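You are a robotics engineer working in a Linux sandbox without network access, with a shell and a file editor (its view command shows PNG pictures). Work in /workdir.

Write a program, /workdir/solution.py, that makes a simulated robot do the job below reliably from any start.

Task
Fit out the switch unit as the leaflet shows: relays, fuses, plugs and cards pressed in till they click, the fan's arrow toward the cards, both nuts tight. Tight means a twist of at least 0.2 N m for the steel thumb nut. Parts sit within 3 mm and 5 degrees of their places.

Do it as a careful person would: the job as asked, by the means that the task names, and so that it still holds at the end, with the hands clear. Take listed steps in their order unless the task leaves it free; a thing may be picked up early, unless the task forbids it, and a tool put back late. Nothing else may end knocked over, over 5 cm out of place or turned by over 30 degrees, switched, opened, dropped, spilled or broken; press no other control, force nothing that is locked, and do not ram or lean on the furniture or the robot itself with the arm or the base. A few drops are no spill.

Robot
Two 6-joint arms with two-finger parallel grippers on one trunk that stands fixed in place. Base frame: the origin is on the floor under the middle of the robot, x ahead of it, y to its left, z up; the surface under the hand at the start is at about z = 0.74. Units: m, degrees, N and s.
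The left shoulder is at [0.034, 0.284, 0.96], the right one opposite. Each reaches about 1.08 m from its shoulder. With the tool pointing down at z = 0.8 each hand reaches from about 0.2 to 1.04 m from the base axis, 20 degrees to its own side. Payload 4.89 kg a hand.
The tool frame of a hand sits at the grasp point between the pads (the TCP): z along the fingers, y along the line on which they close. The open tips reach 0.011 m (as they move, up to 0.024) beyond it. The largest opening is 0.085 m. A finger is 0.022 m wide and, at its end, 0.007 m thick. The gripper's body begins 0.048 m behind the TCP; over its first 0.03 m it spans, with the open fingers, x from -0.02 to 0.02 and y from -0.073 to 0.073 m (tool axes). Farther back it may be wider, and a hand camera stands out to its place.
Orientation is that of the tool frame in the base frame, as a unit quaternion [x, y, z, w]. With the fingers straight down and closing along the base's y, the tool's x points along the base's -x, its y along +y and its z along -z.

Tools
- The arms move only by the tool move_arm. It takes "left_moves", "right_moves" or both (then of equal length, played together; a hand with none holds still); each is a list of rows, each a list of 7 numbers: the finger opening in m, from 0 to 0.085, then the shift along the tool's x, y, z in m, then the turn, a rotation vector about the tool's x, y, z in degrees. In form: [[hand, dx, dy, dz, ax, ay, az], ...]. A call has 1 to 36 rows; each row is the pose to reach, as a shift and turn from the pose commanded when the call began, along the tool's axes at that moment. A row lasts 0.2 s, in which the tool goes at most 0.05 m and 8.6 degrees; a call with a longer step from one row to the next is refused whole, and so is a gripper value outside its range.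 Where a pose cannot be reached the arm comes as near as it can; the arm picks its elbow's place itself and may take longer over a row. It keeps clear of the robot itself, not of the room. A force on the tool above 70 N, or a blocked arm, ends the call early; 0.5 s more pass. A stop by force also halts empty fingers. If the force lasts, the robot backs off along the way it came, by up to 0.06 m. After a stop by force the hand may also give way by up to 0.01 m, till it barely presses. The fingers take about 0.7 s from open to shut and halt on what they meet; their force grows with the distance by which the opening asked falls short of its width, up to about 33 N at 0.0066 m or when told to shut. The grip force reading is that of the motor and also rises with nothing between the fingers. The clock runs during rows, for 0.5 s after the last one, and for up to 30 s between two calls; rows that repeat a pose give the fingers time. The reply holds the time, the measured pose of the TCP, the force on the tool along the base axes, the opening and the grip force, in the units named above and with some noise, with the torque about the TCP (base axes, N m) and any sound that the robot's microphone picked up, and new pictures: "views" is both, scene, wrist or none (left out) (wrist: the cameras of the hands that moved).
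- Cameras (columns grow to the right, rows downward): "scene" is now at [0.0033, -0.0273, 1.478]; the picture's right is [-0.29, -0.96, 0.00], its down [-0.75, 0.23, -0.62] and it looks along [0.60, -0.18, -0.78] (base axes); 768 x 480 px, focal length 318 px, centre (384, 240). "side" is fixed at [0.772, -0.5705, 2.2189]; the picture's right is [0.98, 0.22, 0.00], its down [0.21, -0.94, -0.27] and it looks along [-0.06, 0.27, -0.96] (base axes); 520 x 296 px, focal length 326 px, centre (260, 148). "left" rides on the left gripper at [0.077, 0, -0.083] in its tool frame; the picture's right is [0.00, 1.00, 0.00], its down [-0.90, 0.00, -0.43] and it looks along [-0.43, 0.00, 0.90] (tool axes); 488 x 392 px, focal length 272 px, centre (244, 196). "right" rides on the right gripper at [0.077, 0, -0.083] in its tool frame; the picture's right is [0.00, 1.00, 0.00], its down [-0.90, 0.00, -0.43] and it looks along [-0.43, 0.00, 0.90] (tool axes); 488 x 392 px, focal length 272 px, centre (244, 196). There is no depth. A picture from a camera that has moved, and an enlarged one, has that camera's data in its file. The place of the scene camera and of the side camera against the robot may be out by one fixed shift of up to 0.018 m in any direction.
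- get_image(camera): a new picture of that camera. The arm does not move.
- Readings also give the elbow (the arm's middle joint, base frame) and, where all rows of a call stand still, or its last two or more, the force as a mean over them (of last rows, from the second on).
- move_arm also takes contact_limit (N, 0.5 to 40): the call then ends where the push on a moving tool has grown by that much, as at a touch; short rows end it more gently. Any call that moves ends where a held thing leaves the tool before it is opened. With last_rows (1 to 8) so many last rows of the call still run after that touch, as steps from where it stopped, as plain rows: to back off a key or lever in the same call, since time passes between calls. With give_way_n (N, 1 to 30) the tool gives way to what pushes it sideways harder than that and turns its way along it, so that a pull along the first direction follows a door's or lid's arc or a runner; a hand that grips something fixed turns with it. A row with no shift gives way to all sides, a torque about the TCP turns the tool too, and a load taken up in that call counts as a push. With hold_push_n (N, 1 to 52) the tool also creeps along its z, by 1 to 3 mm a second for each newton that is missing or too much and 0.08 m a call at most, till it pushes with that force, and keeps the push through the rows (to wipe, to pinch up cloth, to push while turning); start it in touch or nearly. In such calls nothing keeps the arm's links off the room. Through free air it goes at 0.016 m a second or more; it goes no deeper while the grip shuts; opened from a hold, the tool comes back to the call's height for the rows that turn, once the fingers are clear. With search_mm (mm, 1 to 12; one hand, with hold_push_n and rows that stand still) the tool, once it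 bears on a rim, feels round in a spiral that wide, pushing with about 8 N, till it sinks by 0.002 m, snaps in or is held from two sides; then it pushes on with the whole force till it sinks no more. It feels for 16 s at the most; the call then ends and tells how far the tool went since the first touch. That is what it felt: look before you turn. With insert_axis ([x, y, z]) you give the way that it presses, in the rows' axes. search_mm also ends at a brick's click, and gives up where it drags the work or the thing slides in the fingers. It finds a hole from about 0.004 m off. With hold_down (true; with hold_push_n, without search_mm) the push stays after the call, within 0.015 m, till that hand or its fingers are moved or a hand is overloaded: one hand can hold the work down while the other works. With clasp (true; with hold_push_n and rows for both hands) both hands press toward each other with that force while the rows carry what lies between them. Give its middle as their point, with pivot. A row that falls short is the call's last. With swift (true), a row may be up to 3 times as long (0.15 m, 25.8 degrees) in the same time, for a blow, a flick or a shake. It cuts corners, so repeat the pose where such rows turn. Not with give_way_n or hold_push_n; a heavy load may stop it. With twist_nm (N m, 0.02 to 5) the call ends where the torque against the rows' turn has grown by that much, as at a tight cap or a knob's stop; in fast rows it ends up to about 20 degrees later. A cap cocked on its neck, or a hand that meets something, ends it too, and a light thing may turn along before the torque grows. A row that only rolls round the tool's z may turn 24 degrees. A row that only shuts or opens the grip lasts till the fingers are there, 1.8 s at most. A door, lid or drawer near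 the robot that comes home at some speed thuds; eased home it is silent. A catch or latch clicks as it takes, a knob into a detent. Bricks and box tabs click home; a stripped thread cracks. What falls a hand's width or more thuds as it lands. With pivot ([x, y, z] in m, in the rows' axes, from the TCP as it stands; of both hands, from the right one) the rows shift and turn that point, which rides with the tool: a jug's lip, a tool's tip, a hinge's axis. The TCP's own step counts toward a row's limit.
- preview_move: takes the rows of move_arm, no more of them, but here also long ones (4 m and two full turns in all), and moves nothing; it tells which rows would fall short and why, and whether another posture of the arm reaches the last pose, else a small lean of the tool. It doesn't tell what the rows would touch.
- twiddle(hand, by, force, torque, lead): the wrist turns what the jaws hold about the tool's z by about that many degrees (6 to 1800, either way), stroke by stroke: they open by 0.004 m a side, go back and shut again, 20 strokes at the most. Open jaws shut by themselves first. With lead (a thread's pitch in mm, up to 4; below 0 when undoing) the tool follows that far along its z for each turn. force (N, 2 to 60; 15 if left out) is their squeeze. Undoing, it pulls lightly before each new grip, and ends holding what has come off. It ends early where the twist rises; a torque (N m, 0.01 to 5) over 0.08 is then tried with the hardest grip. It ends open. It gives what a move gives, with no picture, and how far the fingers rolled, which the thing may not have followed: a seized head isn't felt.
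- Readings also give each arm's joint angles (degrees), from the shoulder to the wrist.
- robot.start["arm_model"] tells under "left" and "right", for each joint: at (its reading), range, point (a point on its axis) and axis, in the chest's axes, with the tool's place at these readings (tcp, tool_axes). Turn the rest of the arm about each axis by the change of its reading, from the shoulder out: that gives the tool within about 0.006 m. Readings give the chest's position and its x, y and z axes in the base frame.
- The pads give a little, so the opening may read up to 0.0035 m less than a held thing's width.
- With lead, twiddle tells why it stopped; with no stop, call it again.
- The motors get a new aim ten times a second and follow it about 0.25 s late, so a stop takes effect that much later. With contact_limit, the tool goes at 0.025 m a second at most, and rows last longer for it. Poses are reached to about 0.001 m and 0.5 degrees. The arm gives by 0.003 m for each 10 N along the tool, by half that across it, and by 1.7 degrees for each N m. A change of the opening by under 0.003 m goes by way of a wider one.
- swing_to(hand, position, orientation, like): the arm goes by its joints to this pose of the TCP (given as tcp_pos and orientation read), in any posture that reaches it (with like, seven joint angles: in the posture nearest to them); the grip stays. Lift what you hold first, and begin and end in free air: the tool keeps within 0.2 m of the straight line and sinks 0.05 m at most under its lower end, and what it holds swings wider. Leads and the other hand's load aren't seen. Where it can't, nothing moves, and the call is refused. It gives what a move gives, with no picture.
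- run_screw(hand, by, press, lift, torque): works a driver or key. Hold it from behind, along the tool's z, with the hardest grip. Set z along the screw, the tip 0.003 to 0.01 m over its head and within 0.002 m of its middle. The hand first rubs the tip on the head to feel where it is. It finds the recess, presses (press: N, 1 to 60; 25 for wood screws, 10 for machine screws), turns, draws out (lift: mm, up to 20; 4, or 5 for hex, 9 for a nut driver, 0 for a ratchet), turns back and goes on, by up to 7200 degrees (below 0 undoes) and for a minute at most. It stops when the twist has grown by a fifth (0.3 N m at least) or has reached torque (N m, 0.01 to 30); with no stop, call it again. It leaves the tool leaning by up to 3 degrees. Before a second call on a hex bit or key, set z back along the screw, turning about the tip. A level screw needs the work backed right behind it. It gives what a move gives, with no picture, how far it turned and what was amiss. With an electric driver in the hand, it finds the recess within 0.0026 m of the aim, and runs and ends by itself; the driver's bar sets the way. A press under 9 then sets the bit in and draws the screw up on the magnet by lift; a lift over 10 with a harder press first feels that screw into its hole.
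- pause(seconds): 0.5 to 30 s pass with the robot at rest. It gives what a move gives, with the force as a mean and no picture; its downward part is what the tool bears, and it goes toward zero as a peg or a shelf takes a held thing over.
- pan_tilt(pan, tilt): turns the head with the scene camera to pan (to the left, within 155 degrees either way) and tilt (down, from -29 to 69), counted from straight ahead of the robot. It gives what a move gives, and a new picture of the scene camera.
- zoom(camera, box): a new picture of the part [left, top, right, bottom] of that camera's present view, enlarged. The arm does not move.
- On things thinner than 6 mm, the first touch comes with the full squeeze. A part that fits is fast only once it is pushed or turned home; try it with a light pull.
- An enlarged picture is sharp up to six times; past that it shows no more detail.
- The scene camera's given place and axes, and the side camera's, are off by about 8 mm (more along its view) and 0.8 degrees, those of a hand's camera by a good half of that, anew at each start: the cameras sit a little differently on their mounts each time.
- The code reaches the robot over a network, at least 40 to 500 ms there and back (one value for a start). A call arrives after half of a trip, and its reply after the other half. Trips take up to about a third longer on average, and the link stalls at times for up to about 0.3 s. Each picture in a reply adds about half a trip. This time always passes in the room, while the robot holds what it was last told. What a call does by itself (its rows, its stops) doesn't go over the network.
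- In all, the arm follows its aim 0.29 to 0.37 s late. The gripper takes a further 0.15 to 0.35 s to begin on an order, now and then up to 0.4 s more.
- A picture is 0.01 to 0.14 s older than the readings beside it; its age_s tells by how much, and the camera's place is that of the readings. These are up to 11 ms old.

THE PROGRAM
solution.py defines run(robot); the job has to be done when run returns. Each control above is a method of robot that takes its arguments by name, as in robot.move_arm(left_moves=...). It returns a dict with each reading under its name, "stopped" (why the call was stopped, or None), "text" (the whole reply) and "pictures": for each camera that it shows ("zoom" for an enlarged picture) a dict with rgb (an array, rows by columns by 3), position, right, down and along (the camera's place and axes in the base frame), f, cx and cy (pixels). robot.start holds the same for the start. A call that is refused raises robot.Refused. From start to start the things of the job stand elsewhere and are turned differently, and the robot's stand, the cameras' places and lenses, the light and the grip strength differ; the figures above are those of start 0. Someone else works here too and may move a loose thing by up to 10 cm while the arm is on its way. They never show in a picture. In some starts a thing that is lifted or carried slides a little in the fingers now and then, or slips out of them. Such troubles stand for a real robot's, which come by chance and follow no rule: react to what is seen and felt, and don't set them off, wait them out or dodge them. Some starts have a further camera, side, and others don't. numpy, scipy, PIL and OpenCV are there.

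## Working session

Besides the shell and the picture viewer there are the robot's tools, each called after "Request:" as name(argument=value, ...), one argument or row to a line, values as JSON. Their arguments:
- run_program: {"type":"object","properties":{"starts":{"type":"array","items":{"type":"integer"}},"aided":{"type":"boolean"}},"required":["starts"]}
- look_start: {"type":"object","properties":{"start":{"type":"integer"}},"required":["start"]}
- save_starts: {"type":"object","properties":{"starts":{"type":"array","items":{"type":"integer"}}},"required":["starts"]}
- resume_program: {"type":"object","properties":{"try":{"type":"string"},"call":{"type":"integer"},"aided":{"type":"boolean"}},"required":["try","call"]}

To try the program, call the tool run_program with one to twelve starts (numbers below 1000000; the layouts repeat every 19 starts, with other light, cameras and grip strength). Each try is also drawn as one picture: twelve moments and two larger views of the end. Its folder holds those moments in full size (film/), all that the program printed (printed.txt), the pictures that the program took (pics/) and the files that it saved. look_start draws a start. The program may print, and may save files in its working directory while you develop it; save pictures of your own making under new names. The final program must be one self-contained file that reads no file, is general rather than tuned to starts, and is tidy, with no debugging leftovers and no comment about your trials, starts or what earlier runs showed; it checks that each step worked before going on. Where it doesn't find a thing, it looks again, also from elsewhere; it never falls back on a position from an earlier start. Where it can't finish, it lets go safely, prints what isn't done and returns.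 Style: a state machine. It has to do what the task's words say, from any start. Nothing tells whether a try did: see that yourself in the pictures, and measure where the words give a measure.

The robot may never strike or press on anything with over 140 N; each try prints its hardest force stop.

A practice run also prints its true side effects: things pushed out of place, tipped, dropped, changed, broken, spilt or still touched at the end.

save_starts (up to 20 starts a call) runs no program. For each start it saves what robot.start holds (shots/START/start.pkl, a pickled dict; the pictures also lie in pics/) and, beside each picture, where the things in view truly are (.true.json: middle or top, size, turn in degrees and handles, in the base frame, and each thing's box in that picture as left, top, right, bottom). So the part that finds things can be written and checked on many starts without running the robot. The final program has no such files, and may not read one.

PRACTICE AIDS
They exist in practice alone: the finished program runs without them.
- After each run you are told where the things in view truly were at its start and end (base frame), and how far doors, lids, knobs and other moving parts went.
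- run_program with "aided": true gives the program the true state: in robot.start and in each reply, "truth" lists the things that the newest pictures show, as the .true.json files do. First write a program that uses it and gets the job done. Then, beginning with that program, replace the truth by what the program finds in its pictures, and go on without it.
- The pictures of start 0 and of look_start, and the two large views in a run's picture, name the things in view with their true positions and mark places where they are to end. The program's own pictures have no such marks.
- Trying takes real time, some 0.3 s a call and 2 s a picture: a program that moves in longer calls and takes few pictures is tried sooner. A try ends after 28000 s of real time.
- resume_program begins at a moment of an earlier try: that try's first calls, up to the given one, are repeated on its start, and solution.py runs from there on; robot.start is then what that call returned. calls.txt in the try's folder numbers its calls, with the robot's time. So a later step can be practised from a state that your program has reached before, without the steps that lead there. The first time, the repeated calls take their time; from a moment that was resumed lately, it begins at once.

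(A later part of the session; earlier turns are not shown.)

```bash
cd /workdir; ls; wc -l src/*; cat build.sh; cat src/a_geometry.py src/b_models.py
```

```text
__pycache__
build.sh
dev
pics
runs
shots
solution.py
src
start0
tmp
   245 src/a_geometry.py
   144 src/b_models.py
   270 src/c_vision.py
   213 src/d_arm.py
    65 src/e_world.py
   101 src/f_pilot.py
    86 src/g_calibration.py
   266 src/h_finder.py
    94 src/i_scout.py
   215 src/j_planner.py
   183 src/k_hands.py
   205 src/l_job.py
  2087 total
#!/bin/bash
# dev: with logging; final: log lines stripped
cd /workdir
if [ "$1" = final ]; then cat src/[a-z]_*.py | grep -v '^\s*log(' > solution.py; else cat src/[a-z]_*.py dev/log.py > solution.py; fi
python3 -m pyflakes solution.py 2>/dev/null; python3 -m py_compile solution.py && wc -l solution.py
"""Fits out the switch unit: relays, fuses, plugs, cards, fan, filter, retaining bar and thumb nuts.

The hand cameras are calibrated on the unit and survey the bench. A state machine then takes each part
through plan, grip, carry, insert and verify, by way of the bench where one grip or one hand won't do.
"""

import collections
import functools
import itertools

import cv2
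import numpy as np
from scipy.spatial.transform import Rotation

cv2.setNumThreads(1)

MM = 0.001
X, Y, Z = np.eye(3)


# ---------------------------------------------------------------- poses (4 x 4, or stacks of them)

def pose(position=(0, 0, 0), rotation=np.eye(3)):
    T = np.zeros(np.broadcast_shapes(np.shape(position)[:-1], np.shape(rotation)[:-2]) + (4, 4))
    T[..., :3, :3], T[..., :3, 3], T[..., 3, 3] = rotation, position, 1
    return T


def shift(x=0.0, y=0.0, z=0.0):
    return pose((x, y, z))


def turn(axis, degrees):
    return pose(rotation=Rotation.from_rotvec(np.multiply.outer(np.radians(degrees), axis)).as_matrix())


def nudge(six):
    """Pose of a shift (m) and a rotation vector (rad)."""
    return pose(six[:3], cv2.Rodrigues(np.asarray(six[3:6], float))[0])


def inverse(T):
    back = np.swapaxes(T[..., :3, :3], -1, -2)
    return pose(-(back @ T[..., :3, 3:])[..., 0], back)


def apply(T, points):
    points = np.asarray(points)
    return points @ np.swapaxes(T[..., :3, :3], -1, -2) + (T[..., None, :3, 3] if points.ndim > 1 else T[..., :3, 3])


def rotation_vector(T):
    """In degrees."""
    return np.degrees(Rotation.from_matrix(T[..., :3, :3]).as_rotvec())


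def length(v):
    return np.linalg.norm(v, axis=-1)


def unit_vector(v):
    return v / np.maximum(length(v), 1e-12)[..., None]


def angle_of(cosine):
    return np.degrees(np.arccos(np.clip(cosine, -1, 1)))


def gap_between(A, B):
    """Distance (m) and angle (degrees) between poses."""
    return length(A[..., :3, 3] - B[..., :3, 3]), angle_of(((A[..., :3, :3] * B[..., :3, :3]).sum((-1, -2)) - 1) / 2)


def lean(T):
    """How far (degrees) a tool or a camera points away from straight down."""
    return angle_of(-T[..., 2, 2])


def heading(T):
    """Where a frame's x axis points (degrees), seen from above."""
    return np.degrees(np.arctan2(T[..., 1, 0], T[..., 0, 0]))


def levelled(up):
    """The shortest turn that brings the direction `up` upright."""
    axis = np.cross(up, Z)
    return turn(unit_vector(axis) if length(axis) > 1e-9 else X, angle_of(unit_vector(np.asarray(up, float))[2]))


def wrap(degrees):
    return (degrees + 180) % 360 - 180


def ramp(value, start, end):
    return np.clip((value - start) / (end - start), 0, 1)


def around(middle, half):
    return middle - half, middle + half


def spans(ranges):
    """Lower and upper ends (m) of ranges given in mm; a number r means (-r, r)."""
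    return np.array([sorted(r) if np.ndim(r) else (-r, r) for r in ranges], float).T * MM


# ---------------------------------------------------------------- shapes

CORNERS = np.array(list(itertools.product((0, 1), repeat=3)))
SIDES = unit_vector(np.array([v for v in itertools.product(range(-3, 4), repeat=3) if max(np.abs(v)) == 3], float))


class Shape:
    """Coloured boxes, each (colour, x range, y range, z range) in mm; edges and faces are sampled at spacing and grain."""

    def __init__(self, boxes, spacing=1.5, grain=None):
        self.colours = np.array([box[0] for box in boxes] + ["none"])
        self.lo, self.hi = np.array([spans(box[1:]) for box in boxes]).transpose(1, 0, 2)
        self.corners = self.lo[:, None] + CORNERS * (self.hi - self.lo)[:, None]
        self.points = self.corners.reshape(-1, 3)
        self.middle = (self.lo.min(0) + self.hi.max(0)) / 2
        self.radius = length(self.points - self.middle).max()
        self.spacing, self.grain = spacing * MM, grain * MM if grain else self.radius / 6

    def edges(self):
        """Points along all edges, with their directions."""
        points, tangents = [], []
        for lo, hi, corners in zip(self.lo, self.hi, self.corners):
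            for axis, direction in enumerate(np.eye(3)):
                count = min(int((hi - lo)[axis] / self.spacing + 1e-6), 30)
                steps = (np.arange(count) + 0.5) / max(count, 1) * (hi - lo)[axis]
                for corner in corners[CORNERS[:, axis] == 0]:
                    points.append(corner + steps[:, None] * direction)
                    tangents.append(np.tile(direction, (count, 1)))
        return np.vstack(points), np.vstack(tangents)

    def patches(self):
        """Small patches that tile all boxes: rows of middle, outward normal times area, and box."""
        for box, (lo, hi) in enumerate(zip(self.lo, self.hi)):
            counts = np.ceil((hi - lo) / self.grain).astype(int)
            ticks = [a + (np.arange(n) + 0.5) / n * (b - a) for a, b, n in zip(lo, hi, counts)]
            for axis, (end, sign) in itertools.product(range(3), ((lo, -1), (hi, 1))):
                area = np.delete((hi - lo) / counts, axis).prod()
                for point in itertools.product(*ticks[:axis], [end[axis]], *ticks[axis + 1:]):
                    yield (*point, *np.eye(3)[axis] * sign * area, box)

    def skin(self):
        """The patches with a clear colour: middles, normals times area (mm²), colours, and which show from each side."""
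        rows = np.array(list(self.patches()))
        points, normals, colours = rows[:, :3], rows[:, 3:6] / MM ** 2, self.colours[rows[:, 6].astype(int)]
        outside = points + unit_vector(normals) * 0.05 * MM
        shows = np.array([self.cast(eye, outside - eye)[0] > 1 for eye in self.middle + SIDES])
        keep = shows.any(0) & ~np.isin(colours, ("dull", "board"))
        shows |= SIDES @ normals.T < 0
        return points[keep], normals[keep], colours[keep], shows[:, keep]

    def crossings(self, origin, rays, grow):
        """Where each ray enters and leaves each box's slab along each axis."""
        scale = (1 / np.where(np.abs(rays) < 1e-9, 1e-9, rays)).astype(np.float32).T[:, :, None]
        a = (self.lo - grow - origin).astype(np.float32).T[:, None] * scale
        b = (self.hi + grow - origin).astype(np.float32).T[:, None] * scale
        return np.minimum(a, b), np.maximum(a, b)

    def cast(self, origin, rays, grow=0.0):
        """Per ray: the multiple of it at which a box is met, that box (-1: none) and the face's axis."""
        enter, leave = self.crossings(origin, rays, grow)
        near = enter.max(0)
        near[(near > leave.min(0)) | (near < 0)] = np.inf
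        box, index = near.argmin(1), np.arange(len(rays))
        depth = near[index, box]
        return depth, np.where(np.isfinite(depth), box, -1), enter[:, index, box].argmax(0)


class RoundShape(Shape):
    """Coloured cylinders about the z axis, each (colour, radius, z range) in mm."""

    def __init__(self, cylinders):
        super().__init__([(colour, radius, radius, heights) for colour, radius, heights in cylinders])

    def edges(self):
        ring = turn(Z, np.arange(0, 360, 10.0))
        points = [ring[:, :3, 0] * hi[0] + Z * z for lo, hi in zip(self.lo, self.hi) for z in (lo[2], hi[2])]
        return np.vstack(points), np.tile(ring[:, :3, 1], (len(points), 1))

    def patches(self):
        for box, (lo, hi) in enumerate(zip(self.lo, self.hi)):
            r, tall, arc = hi[0], hi[2] - lo[2], 2 * np.pi / 18
            for out in turn(Z, np.arange(0, 360, 20.0))[:, :3, 0]:
                for share in (1 / 6, 1 / 2, 5 / 6):
                    yield (*out * r + Z * (lo[2] + share * tall), *out * r * arc * tall / 3, box)
                    for end, sign in ((lo, -1), (hi, 1)):
                        yield (*out * r * share + Z * end[2], *Z * sign * r * share * arc * r / 3, box)

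    def crossings(self, origin, rays, grow):
        enter, leave = super().crossings(origin, rays, grow)
        square = (rays[:, :2] ** 2).sum(1)[:, None] + 1e-12
        nearest = -(rays[:, :2] @ origin[:2])[:, None] / square
        rest = nearest ** 2 - (origin[:2] @ origin[:2] - (self.hi[:, 0] + grow) ** 2) / square
        half = np.where(rest > 0, np.sqrt(np.abs(rest)), -1.0)
        enter[:2], leave[:2] = nearest - half, nearest + half
        return enter, leave


class Obstacles:
    """The boxes of several things, each (shape, pose), in one frame."""

    def __init__(self, things):
        self.centres = np.vstack([apply(T, (shape.lo + shape.hi) / 2) for shape, T in things])
        self.halves = np.vstack([(shape.hi - shape.lo) / 2 for shape, _ in things])
        self.axes = np.vstack([np.tile(T[:3, :3], (len(shape.lo), 1, 1)) for shape, T in things])

    def distances(self, points):
        """From each point to each box."""
        flat = self.axes.transpose(1, 0, 2).reshape(3, -1)
        local = (points @ flat).reshape(points.shape[:-1] + self.centres.shape) - np.einsum("mji,mj->mi", self.axes, self.centres)
        return length(np.maximum(np.abs(local) - self.halves, 0))

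    def nearest(self, points):
        """From each point to the nearest box."""
        batches = np.array_split(np.reshape(points, (-1, 3)), np.size(points) // 6000 + 1)
        return np.concatenate([self.distances(batch).min(1) for batch in batches]).reshape(np.shape(points)[:-1])

    def clearance(self, shape, poses, enough):
        """The least gap, up to `enough`, that the shape leaves at each pose (by separating axes)."""
        gaps = np.full(len(poses), float(enough))
        centres, halves = (shape.lo + shape.hi) / 2, (shape.hi - shape.lo) / 2
        for first in range(0, len(poses), 200):
            which, box = np.nonzero(self.distances(apply(poses[first:first + 200], shape.middle)) < shape.radius + enough)
            which += first
            back = poses[which, :3, :3].transpose(0, 2, 1)
            axes, offset = back @ self.axes[box], (back @ (self.centres[box] - poses[which, :3, 3])[..., None])[..., 0]
            extent = (np.abs(axes) @ self.halves[box][..., None])[..., 0]
            rough = functools.reduce(np.maximum, (np.abs(offset[:, i, None] - centres[:, i]) - halves[:, i]
                                                  - extent[:, i, None] for i in range(3)))
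            pair, own = np.nonzero(rough < enough)
            axes, offset = axes[pair], offset[pair] - centres[own]
            theirs = axes.transpose(0, 2, 1)
            tests = unit_vector(np.concatenate([theirs] + [np.cross(e, theirs) + 1e-6 for e in np.eye(3)], 1))
            fine = (np.abs(tests @ offset[..., None]) - np.abs(tests) @ halves[own][..., None]
                    - np.abs(tests @ axes) @ self.halves[box[pair]][..., None])[..., 0].max(1)
            np.minimum.at(gaps, which[pair], np.maximum(rough[pair, own], fine))
        return gaps


# ---------------------------------------------------------------- the unit, its bench and its parts
# Unit frame: the middle of the board's top face, x to the right, y to the rear. Part frames: the middle
# of the foot, with the unit's axes once the part is fitted. "dull" marks boxes with no edges to rely on.

BOARD_HEIGHT = 30.2 * MM
FRONT_ROW, REAR_ROW = -58.1, 43.1
RELAY_X = (-155.1, -117.1, -79.1, -41.0)
FUSE_X = (-3.9, 21.1, 46.1, 71.1)
PLUG_X = (103.3, 132.3, 161.3)
PLUG_HALF_LENGTH = (22.75, 11.35, 15.1)
CARD_X = (-124.0, -90.0, -56.0, -22.0)
FAN_X, FILTER_X = 95.3, 145.3
POST_X, POST_Y, POST_TOP, STUD_TOP = (-161.0, 15.0), 72.1, 75.7, 94.0
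RACK_SLOT_X, RACK_FLOOR = (-74.0, -37.0, 0.0, 37.0, 74.0), 4.0


def unit_boxes():
    boxes = [("grey", 179.9, 94.9, (-30.2, -2.3)), ("board", 175, 90, (-2.3, 0)),
             ("dull", 198, 11, (-30.2, -27)), ("dull", 193, 5, (-27, -24))]
    boxes += [("black", around(x, 12), around(FRONT_ROW, 15.45), (0, 13.6)) for x in RELAY_X]
    boxes += [("black", around(x, 6.45), around(FRONT_ROW, 16.95), (0, 15.6)) for x in FUSE_X]
    boxes += [("dull", around(x, 5), (12, 61), (0, 10.8)) for x in CARD_X]
    for x, half in zip(PLUG_X, PLUG_HALF_LENGTH):
        half += 1.3
        for s in (-1, 1):
            boxes += [("green", (x + s * 6.75, x + s * 4.4), around(FRONT_ROW, half), (0, 12.3)),
                      ("green", around(x, 4.4), (FRONT_ROW + s * half, FRONT_ROW + s * (half - 2.35)), (0, 12.3))]
    for s in (-1, 1):
        boxes += [("white", (-138, -8), (REAR_ROW + s * 34.25, REAR_ROW + s * 43.1), (0, 66.8)),
                  ("white", (75.3, 157.4), (REAR_ROW + s * 30.8, REAR_ROW + s * 36), (0, 33.5))]
        boxes += [("white", span, (REAR_ROW + s * 26.1, REAR_ROW + s * 30.8), (0, 33.5))
                  for span in ((75.3, 82.3), (108.4, 140.7), (149.9, 157.4))]
    for x in POST_X:
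        boxes += [("dull", around(x, 6), around(POST_Y, 6), (0, POST_TOP)),
                  ("dull", around(x, 3), around(POST_Y, 3), (POST_TOP, STUD_TOP))]
    return boxes


UNIT = Shape(unit_boxes(), spacing=3)

# The unit is bolted to its bench. Bench frame: the unit's, but at the height of the bench top.
BENCH = Shape([("dull", 900, (-700, 500), (-100, 0)), ("dull", 900, (335, 500), (0, 900))])
BENCH_X, BENCH_Y = (-0.495, 0.68), (-0.46, 0.335)

# The leaflet leans back on its stand, somewhere behind the unit. Its drawings, as x and z ranges.
LEAFLET = Shape([("print", 218, (-2, 8), (0, 305)), ("print", 200, (8, 130), (0, 280))])
LEAFLET_LEAN = turn(X, -30)
DRAWINGS = [((-192, -108), (205, 245)), ((-198, -30), (282, 296)), ((-75, 180), (192, 245)), ((-180, -28), (100, 132)),
            ((18, 92), (110, 138)), ((122, 195), (110, 138)), ((-150, -45), (22, 68)), ((42, 172), (12, 80))]


class Kind:
    """A sort of part.

    colour: the one it is spotted by (heart: its middle). faces: pairs of faces to grip, each as (axis of closing, the box between
    them). rests: the directions that may point up as it lies; it may be put down on the first `steady` of
    them. twins: the turns that leave it the same. guises: those that leave it the same but for a small mark.
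    """

    def __init__(self, name, shape, colour, faces, rests, steady, twins=(), guises=()):
        self.name, self.shape, self.colour, self.steady = name, shape, colour, steady
        self.faces = [("xyz".index(axis), *spans(box)) for axis, *box in faces]
        self.twins, self.guises = (pose(shape.middle) @ np.array([np.eye(4), *turns]) @ pose(-shape.middle)
                                   for turns in (twins, guises))
        self.heart = shape.corners[shape.colours[:-1] == colour].mean((0, 1))
        turns = [levelled(up) @ pose(-shape.middle) for up in rests]
        self.rests = np.array([shift(z=-apply(T, shape.points)[:, 2].min()) @ T for T in turns])

    def off_rest(self, T):
        """The angle (degrees) by which the part at a pose is tipped from the nearest of its rests."""
        return angle_of((T[..., 2, :3] @ (self.rests[:, None] @ self.twins)[..., 2, :3].reshape(-1, 3).T).max(-1))


HALF_TURN = (turn(Z, 180),)
KIT_TRAY = Kind("kit tray", Shape([("black", 90.1, 88.1, (0, 16.2))], spacing=4), "black", [], [Z], 0, HALF_TURN)
RACK = Kind("card rack", Shape([("black", 92.2, 46.1, (0, 26))], spacing=3), "black", [], [Z], 0, HALF_TURN)


def relay(colour):
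    shape = Shape([("dull", 7.5, 9.6, (0, 9)), ("black", 10.7, 13.95, (9, 13.2)),
                   (colour, 10.65, 13.85, (13.2, 43.6)), ("white", 5.5, (-12.4, -5.5), (43.6, 46.7))])
    faces = [(axis, 10.7, 13.9, (10, 43.6)) for axis in "yx"] + [("z", 6, (-12, 9), (0, 46.7))]
    return Kind(colour + " relay", shape, colour, faces, [Z, X, -X, Y, -Y], 3, guises=HALF_TURN)


def fuse(colour):
    shape = Shape([("grey", 0.5, around(s * 8.1, 4), (0, 12.3)) for s in (-1, 1)]
                  + [(colour, 3.5, 14, (12.3, 30.1)), (colour, 4.35, 14.4, (30.1, 32.9))], spacing=1.2)
    faces = [("y", 3.8, 14.3, (12.3, 32.9)), ("x", 4.2, 14, (20, 32.9)), ("z", 3, 12, (0, 32.9))]
    return Kind(colour + " fuse", shape, colour, faces, [(1, 0, 0.04), -Z, Y, Z], 1, HALF_TURN)


def plug(size, half, wire):
    shape = Shape([("green", 3.9, half - 1.4, (0, 9)), ("green", 6.9, half, (9, 27.3)),
                   (wire, 1.3, half - 4, (34, 36.7))]
                  + [(wire, 1.3, around(s * (half - 3.8), 1.3), (27.3, 34)) for s in (-1, 1)])
    faces = [(axis, 6.9, half, (9, 27.3)) for axis in "yx"]
    return Kind(size + " plug", shape, "green", faces, [Z, X, Y], 2, HALF_TURN)


def card(colour):
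    shape = Shape([("board", 0.8, 38.1, (8.5, 70.9)), ("board", 0.8, (-29, 16), (0, 8.5)), (colour, 9.1, 40, (70.9, 73.8)),
                   (colour, 5.8, (-38, 3.8), (73.8, 90.8))], spacing=2)
    faces = [("x", 5.9, (-24, 3.8), (73.8, 90.8)), ("y", 5.8, (-38, 3.8), (73.8, 90.8))]
    kind = Kind(colour + " card", shape, colour, faces, [(1, 0, 0.117), (-1, 0, 0.117), Z], 2, guises=HALF_TURN)
    kind.rests[2, 2, 3] += RACK_FLOOR * MM
    return kind


RELAYS = [relay("orange"), relay("blue")] * 2
FUSES = [fuse(colour) for colour in ("orange", "red", "yellow", "blue")]
PLUGS = [plug(*row) for row in zip(("long", "short", "medium"), PLUG_HALF_LENGTH, ("red", "white", "black"))]
CARDS = [card(colour) for colour in ("red", "white", "yellow", "purple")]
FAN = Kind("fan", Shape([("black", 12.45, 29.9, (0, 59.9)), ("yellow", (0, 11), 7, (59.9, 60)),
                         ("yellow", (-4, 0), 13, (59.9, 60)), ("yellow", (-9, -4), 6, (59.9, 60))], spacing=2.5),
           "black", [(axis, 12.45, 29.9, (0, 60)) for axis in "xyz"], [Z, X, -X, Y, -Y, -Z], 6,
           guises=[turn(X, roll) @ turn(Z, flip) for roll in (0, 90, 180, 270) for flip in (0, 180)][1:])
FILTER = Kind("filter", Shape([("grey", 4, 30, (0, 60))], spacing=2),
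              "grey", [(axis, 4, 30, (0, 60)) for axis in "xyz"], [X, -X, Z], 3)
BAR = Kind("bar", Shape([("blue", 99.2, 8.9, (0, 10))], spacing=2, grain=3.5),
           "blue", [(axis, 20, 8.9, (0, 10)) for axis in "yz"], [Z, Y], 1, [turn(axis, 180) for axis in (Z, X, Y)])
NUT = Kind("nut", RoundShape([("grey", 12.7, (5, 16)), ("dull", 8, (0, 5)), ("black", 3.3, (-0.1, 16.1))]),
           "grey", [("y", 8, 13, (5, 16))], [Z, -Z], 2, turn(Z, np.arange(30, 360, 30.0)))

# A part is home when it stands less than this above its seat.
HOME = 1.2 * MM
# A place: its part's pose in the unit frame, how far above that the part first meets it, and if it clicks.
Place = collections.namedtuple("Place", "name kind seat depth clicks")


def place(name, kind, x, y, foot, mouth, clicks=False):
    return Place(name, kind, shift(x * MM, y * MM, foot * MM), (mouth - foot) * MM, clicks)


LEAFLET_STEPS = (
    [place(f"relay K{i + 1}", RELAYS[i], x, FRONT_ROW, 4.8, 13.6, True) for i, x in enumerate(RELAY_X)]
    + [place(f"fuse F{i + 1}", FUSES[i], x, FRONT_ROW, 3.3, 15.6, True) for i, x in enumerate(FUSE_X)]
    + [place(f"plug X{i + 1}", PLUGS[i], x, FRONT_ROW, 3.5, 12.3, True) for i, x in enumerate(PLUG_X)]
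    + [place(f"card in slot {i + 1}", CARDS[i], x, REAR_ROW, 2.4, 58.3, True) for i, x in enumerate(CARD_X)]
    + [place("filter", FILTER, FILTER_X, REAR_ROW, 1.7, 33.5), place("fan", FAN, FAN_X, REAR_ROW, 1.7, 33.5),
       place("bar", BAR, sum(POST_X) / 2, POST_Y, POST_TOP, STUD_TOP)]
    + [place(f"{side} nut", NUT, x, POST_Y, POST_TOP + 10, STUD_TOP) for side, x in zip(("left", "right"), POST_X)])
```

```bash
cd /workdir; cat src/c_vision.py src/d_arm.py
```

```text
# ---------------------------------------------------------------- pictures

# Per colour: its hue, the half width of that, and the least saturation.
HUES = {"red": (357, 11, 0.15), "orange": (23, 11, 0.22), "yellow": (49, 12, 0.28), "green": (115, 27, 0.14),
        "board": (150, 19, 0.24), "blue": (215, 17, 0.26), "purple": (268, 24, 0.2)}
TABLE_COLOUR = np.array([0.432, 0.51, 0.485])
STRIDE = 3


def likeness(hsv, colour):
    """How much each pixel (hue in degrees, saturation and value in 0..1) looks like the colour."""
    hue, saturation, value = hsv[..., 0], hsv[..., 1], hsv[..., 2]
    chroma = value * saturation
    if colour in HUES:
        middle, half, least = HUES[colour]
        return (ramp(np.abs(wrap(hue - middle)), half + 4, half - 3) * ramp(saturation, least, least + 0.12)
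                * ramp(chroma, *((0.025, 0.06) if colour == "green" else (0.04, 0.09))))
    if colour == "vivid":
        return ramp(saturation, 0.24, 0.36) * ramp(chroma, 0.05, 0.09)
    if colour == "dark":
        return ramp(value, 0.3, 0.22)
    if colour == "black":
        not_bench = np.maximum(ramp(np.abs(hue - 155), 15, 40), ramp(chroma, 0.05, 0.02))
        return ramp(value, 0.6, 0.42) * ramp(chroma, 0.13, 0.08) * not_bench
    neutral = ramp(saturation * np.cos(np.radians(hue - 161)), 0.115, 0.06) * ramp(saturation, 0.22, 0.13)
    if colour == "white":
        return ramp(value, 0.36, 0.52) * neutral
    beige = ramp(saturation, 0.085, 0.125) * ramp(value, 0.42, 0.55) * ramp(np.abs(hue - 55), 28, 16)
    return ramp(value, 0.14, 0.24) * neutral * (1 - beige)


class View:
    """A picture, and its camera's pose corrected by `error` (true pose in the frame of the stated one)."""

    def __init__(self, picture, error=np.eye(4), gains=1.0):
        self.rgb = np.asarray(picture["rgb"])
        axes = np.stack([picture["right"], picture["down"], picture["along"]], 1)
        self.stated = pose(picture["position"], Rotation.from_matrix(axes).as_matrix())
        self.pose = self.stated @ error
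        self.f, self.centre = picture["f"], np.array([picture["cx"], picture["cy"]]) - 0.5
        self.size = np.array(self.rgb.shape[1::-1])
        self.smooth = cv2.GaussianBlur((self.rgb / 255 * gains).astype(np.float32), (0, 0), 0.7)
        self.hidden_by = []
        self._masks, self._layers = {}, {}

    def mask(self, colour):
        if colour not in self._masks:
            self._masks = dict(list(self._masks.items())[-3:])
            self._masks[colour] = (255 * likeness(cv2.cvtColor(self.smooth, cv2.COLOR_RGB2HSV), colour)).astype(np.uint8)
        return self._masks[colour] / np.float32(255)

    def edge_field(self, blur):
        """Per pixel: a vector up to 1 long, at twice the angle of the edges within `blur` pixels of it."""
        root = np.sqrt(self.smooth + 0.01)
        across, down = (cv2.Sobel(root, cv2.CV_32F, *order, scale=1 / 8) for order in ((1, 0), (0, 1)))
        tensor = np.stack([down ** 2 - across ** 2, -2 * across * down, down ** 2 + across ** 2], -1).sum(2)
        tensor = cv2.GaussianBlur(tensor, (0, 0), blur)
        return tensor[..., :2] / (tensor[..., 2:] + 3e-4 / blur)

    def alignment(self, field, points, tangents):
        """From -1 to 1: how well an edge field runs along the tangents at rows of points, all in the camera's frame."""
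        pixels = self.pixels(points)
        x, y = np.moveaxis(tangents[..., :2] * points[..., 2:] - points[..., :2] * tangents[..., 2:], -1, 0)
        cosine, sine = np.moveaxis(sample(field, pixels), -1, 0)
        return (cosine * (x * x - y * y) + sine * 2 * x * y) / (x * x + y * y + 1e-12) * self.inside(pixels)

    def pixels(self, local):
        return self.centre + self.f * local[..., :2] / np.maximum(local[..., 2:], 1e-3)

    def project(self, points):
        return self.pixels(apply(inverse(self.pose), points))

    def rays(self, pixels):
        flat = (np.asarray(pixels) - self.centre) / self.f
        return np.concatenate([flat, np.ones_like(flat[..., :1])], -1) @ self.pose[:3, :3].T

    def on_level(self, pixels, height):
        rays = self.rays(pixels)
        return self.pose[:3, 3] + rays * (height - self.pose[2, 3]) / rays[..., 2:]

    def inside(self, pixels, margin=0):
        return np.all((pixels >= margin) & (pixels <= self.size - 1 - margin), -1)

    def unhidden(self, points, things=()):
        """Which points have a free line of sight past the things, each (shape, pose)."""
        eye = self.pose[:3, 3]
        return first_hits(eye, points - eye, [*self.hidden_by, *things], 0.3 * MM)[0] > 0.99

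    def coarse(self):
        """The middles of the picture's cells of STRIDE x STRIDE pixels."""
        return np.stack(np.meshgrid(*(np.arange(STRIDE // 2, n, STRIDE) for n in self.size)), -1)

    def render(self, things):
        """The depth and the colour that the things give each cell."""
        depths, colours = np.full(self.coarse.shape[:2], 9.0, np.float32), np.full(self.coarse.shape[:2], "none", "U8")
        for shape, T in [*self.hidden_by, *things]:
            key = shape, T.tobytes(), self.pose.tobytes()
            if key not in self._layers:
                depth, colour = first_hits(self.pose[:3, 3], self.rays(self.coarse).reshape(-1, 3), [(shape, T)])
                cells = np.flatnonzero(np.isfinite(depth))
                self._layers[key] = cells, depth[cells], colour[cells]
            cells, depth, colour = self._layers[key]
            nearer = depth < depths.flat[cells]
            depths.flat[cells[nearer]], colours.flat[cells[nearer]] = depth[nearer], colour[nearer]
        return depths, colours


def first_hits(eye, rays, things, grow=0.0):
    """Per ray from the eye: the multiple of it at which one of the things is met, and the colour there."""
    depths, colours = np.full(len(rays), np.inf), np.full(len(rays), "none", "U8")
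    directions = unit_vector(rays)
    for shape, T in things:
        way = apply(T, shape.middle) - eye
        near = np.flatnonzero(way @ way - (directions @ way) ** 2 < (shape.radius + grow) ** 2)
        if len(near):
            depth, box, _ = shape.cast(apply(inverse(T), eye), rays[near] @ T[:3, :3], grow)
            nearer = depth < depths[near]
            depths[near[nearer]], colours[near[nearer]] = depth[nearer], shape.colours[box[nearer]]
    return depths, colours


def sample(image, pixels):
    pixels = pixels.astype(np.float32)
    return cv2.remap(image, pixels[..., 0], pixels[..., 1], cv2.INTER_LINEAR, borderMode=cv2.BORDER_REPLICATE)


class Edges:
    """The edges of a shape that a view should show, and the best matches within `reach` (m) of each."""

    def __init__(self, view, shape, T, reach, things=()):
        self.view = view
        points, tangents = shape.edges
        world = apply(T, points)
        pixels = view.project(world)
        along = view.project(apply(T, points + tangents * MM)) - pixels
        depth = apply(inverse(view.pose), world)[:, 2]
        keep = view.inside(pixels, 3) & (depth > 0.02) & (np.linalg.norm(along, axis=1) * depth / view.f > 0.25 * MM)
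        eye = apply(inverse(T), view.pose[:3, 3])
        keep[keep] = shape.cast(eye, points[keep] - eye, -0.15 * MM)[0] > 0.997
        keep[keep] = view.unhidden(world[keep], things)
        index = np.flatnonzero(keep)
        along = unit_vector(along[index])
        normals = along[:, ::-1] * (1, -1)
        hits = [shape.cast(eye, view.rays(pixels[index] + normals * side) @ T[:3, :3]) for side in (-1.5, 1.5)]
        before, after = (shape.colours[box] for _, box, _ in hits)
        with np.errstate(invalid="ignore"):
            crease = (hits[0][2] != hits[1][2]) | (np.abs(hits[0][0] - hits[1][0]) > 0.004)
        keep = ((before != after) | crease) & ~(np.isin(before, ("none", "dull")) & np.isin(after, ("none", "dull")))
        self.index = index[keep]
        self.points, self.normals = points[self.index], normals[keep]
        self.pixel_size = depth[self.index] / view.f
        self.start = pixels[self.index]
        self.outline = (before != after)[keep]
        if len(self.index):
            self._match(along[keep], before[keep], after[keep], reach)

    def _match(self, along, before, after, reach):
        span = int(np.clip(reach / np.median(self.pixel_size), 3, 60)) + 3
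        offsets = np.arange(-span, span + 1.0)
        line = self.start[:, None] + offsets[:, None] * self.normals[:, None]
        profile = sum(sample(self.view.smooth, line + along[:, None] * k) for k in (-1.5, 0, 1.5)) / 3
        root = np.sqrt(profile + 0.01)
        slope = np.linalg.norm(root[:, 2:] - root[:, :-2], axis=2)
        left, middle, right = slope[:, 1:-3], slope[:, 2:-2], slope[:, 3:-1]
        score = np.where((middle > left) & (middle >= right), middle / (middle + 0.06), 0)
        score *= self.view.inside(line[:, 3:-3], 1)
        hsv = cv2.cvtColor(profile, cv2.COLOR_RGB2HSV)
        for colour in set(before) | set(after):
            if colour in HUES or colour in ("black", "white", "grey"):
                like = likeness(hsv, colour)
                for mine, other, here, there in ((before, after, like[:, 1:-5], like[:, 5:-1]),
                                                 (after, before, like[:, 5:-1], like[:, 1:-5])):
                    rows = mine == colour
                    score[rows] *= 1 - (0.5 if colour == "grey" else 0.9) * (1 - here[rows])
                    rows &= other != colour
                    score[rows] *= 1 - (0.6 if colour in HUES else 0.3) * there[rows]
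        best = np.argsort(-score, axis=1)[:, :4]
        peak = offsets[3:-3] + 0.5 * (left - right) / np.minimum(left - 2 * middle + right, -1e-6)
        self.offsets = np.take_along_axis(peak, best, 1)
        self.scores = np.take_along_axis(score, best, 1) * np.where(self.outline, 1, 0.6)[:, None]

    def moved(self, to_camera):
        """How far (pixels) each edge point lies from where it was sought, along its normal."""
        return ((self.view.pixels(apply(to_camera, self.points)) - self.start) * self.normals).sum(1)

    def pull(self, moved, spread):
        """Per edge point: the way to its match (pixels) and how much that counts (0..1)."""
        miss = self.offsets - moved[:, None]
        width = np.maximum(spread / self.pixel_size, 0.7)[:, None]
        weight = self.scores * np.exp(-0.5 * (miss / width) ** 2) + 1e-12
        total = weight.sum(1)
        return (weight * miss).sum(1) / total, total / (total + 0.12)


def fit(shape, views, place, slack, reaches, things=()):
    """Fit numbers x, starting from zero and known to within `slack`, so the shape's edges meet the views'.

    place(x) gives the shape's pose and the camera's pose for each view. Returns x and the share of
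    the outline that was matched.
    """
    slack = np.asarray(slack, float)
    x, quality = np.zeros(len(slack)), 0.0

    def relative(values):
        T, cameras = place(values)
        return [inverse(camera) @ T for camera in cameras]

    for reach in reaches:
        found = [Edges(view, shape, view.pose @ C, reach, things) for view, C in zip(views, relative(x))]
        used = [i for i, edges in enumerate(found) if len(edges.index)]
        if not used:
            break
        for spread in reach * np.array([0.6, 0.45, 0.3, 0.2, 0.15]):
            now, varied = relative(x), [relative(x + step) for step in np.diag(slack * 0.01)]
            information, push, matched = np.eye(len(x)), -x / slack, []
            for i in used:
                edges = found[i]
                moved = edges.moved(now[i])
                miss, weight = edges.pull(moved, spread)
                matched.append(weight[edges.outline])
                slopes = np.stack([edges.moved(other[i]) - moved for other in varied], 1) / 0.01
                weight = weight / (0.3 + (max(spread, 0.3 * MM) / edges.pixel_size) ** 2) * min(1, 60 / len(weight))
                information += slopes.T @ (slopes * weight[:, None])
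                push += slopes.T @ (weight * miss)
            x = x + np.linalg.solve(information, push) * slack
            matched = np.concatenate(matched)
            quality = matched.sum() / (len(matched) + 10)
    return x, quality


def fit_pose(shape, views, T, slack, reaches, things=(), frame=np.eye(4)):
    """Refine a pose by shifts and turns about the shape's middle, along the axes of `frame`."""
    pivot = pose(apply(T, shape.middle), frame[:3, :3])
    rest = inverse(pivot) @ T
    slack = np.concatenate([np.multiply(slack[:3], MM), np.radians(slack[3:])])
    x, quality = fit(shape, views, lambda v: (pivot @ nudge(v) @ rest, [view.pose for view in views]),
                        slack, reaches, things)
    return pivot @ nudge(x) @ rest, quality


def support(shape, view, T, things):
    """How many of the shape's edge points at this pose lie on edges in the view, less a little for those that don't."""
    edges = Edges(view, shape, T, MM, things)
    return (edges.pull(np.zeros(len(edges.index)), 0.3 * MM)[1] - 0.15).sum() if len(edges.index) else 0.0


def plan_grid(frame, x_range, y_range, step):
    """Points on the plane z = 0 of a frame, as rows along its x."""
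    x, y = np.meshgrid(np.arange(*x_range, step), np.arange(*y_range, step))
    return apply(frame, np.stack([x, y, 0 * x], -1))


def find_board(view, height):
    """The unit's rough pose, from the green rectangle of its board; None if there is none."""
    grid = plan_grid(shift(z=height), (0.2, 1.3), (-0.9, 0.9), 2 * MM)
    pixels = view.project(grid)
    green = ((sample(view.mask("board"), pixels) > 0.5) & view.inside(pixels)).astype(np.uint8)
    count, labels, stats, _ = cv2.connectedComponentsWithStats(cv2.morphologyEx(green, cv2.MORPH_OPEN, np.ones((3, 3))))
    if count < 2:
        return None
    board = grid[labels == 1 + stats[1:, cv2.CC_STAT_AREA].argmax()]
    (x, y), sides, angle = cv2.minAreaRect(board[:, :2].astype(np.float32))
    if not (0.32 < max(sides) < 0.39 and 0.15 < min(sides) < 0.22):
        return None
    rough = shift(x, y, height) @ turn(Z, angle + (90 if sides[0] < sides[1] else 0))
    fits = [fit_pose(UNIT, [view], rough @ turn(Z, flip), (10, 10, 1, 0.01, 0.01, 3), (0.015, 0.008)) for flip in (0, 180)]
    return max(fits, key=lambda result: result[1])[0]


# ---------------------------------------------------------------- the arms

CAMERA_PLACE = np.array([0.077, 0, -0.083])
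CAMERA_MOUNT = pose(CAMERA_PLACE) @ turn(Y, -25.5) @ turn(Z, 90)
DOWN = turn(Y, 180)
WIDE = 0.085
WRIST_RADIUS = 0.06


class Setback(Exception):
    """A step didn't turn out as it should."""


def tip_reach(opening):
    """How far the fingertips stand beyond the TCP."""
    link = 0.05715
    return 0.024 - link + np.sqrt(link ** 2 - (opening / 2 - 0.0062) ** 2)


@functools.lru_cache(maxsize=None)
def gripper_shape(opening_mm, margin):
    half, tip, m = opening_mm / 2, tip_reach(opening_mm * MM) / MM, margin
    boxes = [(20 + m, 30 + m, (-62, -45 + m)), (20 + m, 45 + m, (-100, -62 + m)), (38 + m, 38 + m, (-200, -100 + m)),
             ((-56 - m, -30), 19 + m, (-118, -79 + m)), ((63 - m, 99 + m), 16 + m, (-113 - m, -80 + m)),
             ((38, 63), 8 + m, (-125 - m, -100 + m))]
    for s in (-1, 1):
        boxes += [(11, (s * half, s * (half + 7)), (tip - 7, tip)),
                  (11, (s * half, s * (half + 13.5)), (tip - 38, tip - 7)),
                  (15, (s * half, s * (half + 20)), (tip - 44, tip - 38)),
                  (19, (s * min(half, 20), s * (half + 31)), (tip - 62, tip - 44)),
                  (19 + m, (s * 20, s * (63 + 0.3 * half + m)), (tip - 108, tip - 62))]
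    return Shape([("hand", *box) for box in boxes])


def gripper(opening, margin=3):
    """The hand at this opening, in the tool frame; all but the fingers are grown by a margin (mm)."""
    return gripper_shape(int(round(opening / MM)), margin)


class Arm:
    """One arm: its readings, its kinematics and its moves. Poses are those of the tool, in the base frame."""

    def __init__(self, rig, name):
        self.rig, self.name = rig, name
        self.side = 1 if name == "left" else -1
        self.opening = WIDE
        self.camera_error, self.gains = np.eye(4), 1.0
        model, lens = rig.reading["arm_model"][name], rig.reading["pictures"][name]
        self.lens = lens["f"], np.array([lens["cx"], lens["cy"]]), np.array(lens["rgb"].shape[1::-1])
        points = np.array(model["point"]) + rig.reading["chest position"]
        across = np.array(model["axis"][1])
        links = points[[3, 4]] - points[[1, 3]]
        self.base = points[0]
        self.stretch = length(links - np.outer(links @ across, across)).sum()
        self.wrist = abs((points[6] - points[5]) @ model["axis"][5])
        self.offset = (points[6] - points[0]) @ across
        self.hand = (np.array(model["tcp"]) + rig.reading["chest position"] - points[5]) @ model["tool_axes"][2]

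    # -- readings

    def read(self, key):
        return self.rig.reading[f"{self.name}_{key}"]

    @property
    def pose(self):
        return pose(self.read("tcp_pos"), Rotation.from_quat(self.read("orientation")).as_matrix())

    @property
    def width(self):
        return self.read("grip_width")

    # -- kinematics

    def frame(self, position, direction):
        """The wrist's middle, the arm plane's normal and the axis of the last joint but one."""
        middle = position - direction * self.hand
        out = middle - self.base
        angle = np.arctan2(out[..., 1], out[..., 0]) - np.arcsin(np.clip(self.offset / length(out[..., :2]), -1, 1))
        normal = np.stack([-np.sin(angle), np.cos(angle), 0 * angle], -1)
        return middle, normal, unit_vector(np.cross(direction, normal))

    def roll(self, T):
        """The last joint's angle; it falls as the tool turns about its z."""
        axis = self.frame(T[..., :3, 3], T[..., :3, 2])[2]
        return np.degrees(np.arctan2(-(T[..., :3, 1] * axis).sum(-1), -(T[..., :3, 0] * axis).sum(-1)))

    def with_roll(self, position, direction, roll):
        axis = self.frame(position, direction)[2]
        return pose(position, np.stack([-axis, np.cross(axis, direction), direction], -1)) @ turn(Z, -roll)

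    def reserve(self, T):
        """How much farther (m) the arm could stretch at this pose; below zero it can't take the pose."""
        middle, normal, axis = self.frame(T[..., :3, 3], T[..., :3, 2])
        stretch = length(middle - axis * self.wrist - normal * self.offset - self.base)
        to_other_arm = length(self.wrist_points(T)[..., :2] - (0.03, -0.35 * self.side)).min(-1)
        cramped = ((np.abs(self.roll(T)) > 168) | (np.abs((T[..., :3, 2] * normal).sum(-1)) > 0.9)
                   | (stretch < 0.25) | (to_other_arm < 0.37))
        return np.where(cramped, -1.0, self.stretch - 0.012 - stretch)

    def wrist_points(self, T):
        """Points along the middle of the wrist's links."""
        middle, normal, axis = self.frame(T[..., :3, 3], T[..., :3, 2])
        corner = middle - axis * self.wrist
        return np.stack([middle + T[..., :3, 2] * 0.05, middle, corner, corner - normal * self.offset], -2)

    def effort(self, A, B):
        """About how many seconds the way from A to B takes."""
        distance, angle = gap_between(A, B)
        return np.maximum(distance / 0.22, np.maximum(angle, np.abs(self.roll(A) - self.roll(B))) / 60)

    def between(self, A, B, step=0.045, swing=8.3):
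        """Poses from A to B in steps of so many m and degrees, on a way that keeps the last joint off its stops."""
        roll_a, roll_b = self.roll(A), self.roll(B)
        count = max(1, int(np.ceil(gap_between(A, B)[0] / step)))
        while True:
            share = np.linspace(0, 1, count + 1)[:, None]
            way = self.with_roll(A[:3, 3] + share * (B[:3, 3] - A[:3, 3]),
                                 unit_vector(A[:3, 2] + share * (B[:3, 2] - A[:3, 2])),
                                 roll_a + share[:, 0] * (roll_b - roll_a))
            widest = gap_between(way[:-1], way[1:])[1].max()
            if widest <= swing or count > 400:
                return list(way[1:])
            count = max(count + 1, int(count * widest / swing))

    # -- moves

    def play(self, way, opening=None, **options):
        """Go through the poses, one per row, counted from the present pose."""
        if opening is not None:
            self.opening = float(np.clip(opening, 0, WIDE))
        origin = self.pose
        for first in range(0, len(way), 36):
            steps = inverse(origin) @ np.array(way[first:first + 36])
            rows = np.column_stack([np.full(len(steps), self.opening), steps[:, :3, 3], rotation_vector(steps)])
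            reply = self.rig.call("move_arm", **{self.name + "_moves": rows.tolist()}, **options)
            origin = way[first + len(steps) - 1]
            if reply["stopped"]:
                break
        return reply

    def move(self, *targets, opening=None, step=0.045, swift=False, **options):
        """Go straight from target to target, with a short rest at each."""
        way = [self.pose]
        for target in targets:
            way += self.between(way[-1], target, step, 19 if swift else 8.3) + [target]
        return self.play(way[1:], opening, **options, **({"swift": True} if swift else {}))

    def settle(self, target, within=0.6 * MM, tries=2):
        """Take out what is left between the measured pose and the target."""
        for _ in range(tries):
            distance, angle = gap_between(self.pose, target)
            if distance < within and angle < 0.4:
                return
            self.move(target)

    def feel(self, target, limit, step=0.005):
        """Go toward the target till the push has grown by `limit` N."""
        return self.play(self.between(self.pose, target, step), contact_limit=limit)

    def search(self, force, within_mm):
        """Feel round for the way in, and push straight down into it."""
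        return self.play([self.pose] * 5, hold_push_n=force, search_mm=within_mm, insert_axis=(-self.pose[2, :3]).tolist())

    def spin(self, degrees, pivot, push):
        """Roll about the tool's z through a point of the tool frame, pushing lightly."""
        rows = [[self.opening, 0, 0, 0, 0, 0, angle] for angle in np.linspace(0, degrees, 11)[1:].tolist()]
        return self.rig.call("move_arm", **{self.name + "_moves": rows}, pivot=pivot.tolist(), hold_push_n=push)

    def set_fingers(self, opening):
        return self.play([self.pose] * 2, opening)

    # -- pictures

    def view(self, picture):
        """The picture as a view whose camera stands where the tool's reading puts it."""
        axes = np.stack([picture["right"], picture["down"], picture["along"]], 1)
        position = self.pose[:3, 3] + axes @ CAMERA_MOUNT[:3, :3].T @ CAMERA_PLACE
        view = View({**picture, "position": position}, self.camera_error, self.gains)
        view.tool = view.stated @ inverse(CAMERA_MOUNT)
        view.hidden_by = [(gripper(self.width, 0), view.tool)]
        return view

    def picture(self, point=None, field=None):
        """The hand camera's whole view, or `field` metres of it around a point."""
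        if point is None:
            return self.view(self.rig.call("get_image", camera=self.name)["pictures"][self.name])
        f, centre, size = self.lens
        local = apply(inverse(self.pose @ CAMERA_MOUNT @ self.camera_error), point)
        depth = max(local[2], 0.03)
        half = size / 2 * np.clip(field * f / depth / size[1], 1 / 6, 0.99)
        middle = np.clip(centre + f * local[:2] / depth, half, size - half)
        box = [*(middle - half).tolist(), *(middle + half).tolist()]
        return self.view(self.rig.call("zoom", camera=self.name, box=box)["pictures"]["zoom"])


class Rig:
    """The robot, with its latest readings."""

    def __init__(self, robot):
        self.robot, self.reading, self.clicks = robot, robot.start, 0
        self.left, self.right = self.arms = Arm(self, "left"), Arm(self, "right")

    def call(self, control, **arguments):
        try:
            reply = getattr(self.robot, control)(**arguments)
        except self.robot.Refused as refusal:
            raise Setback(str(refusal)) from refusal
        self.clicks += any(sound in str(reply.get("heard")) for sound in ("snap", "click"))
        if "left_tcp_pos" in reply:
            self.reading = reply
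        return reply
```

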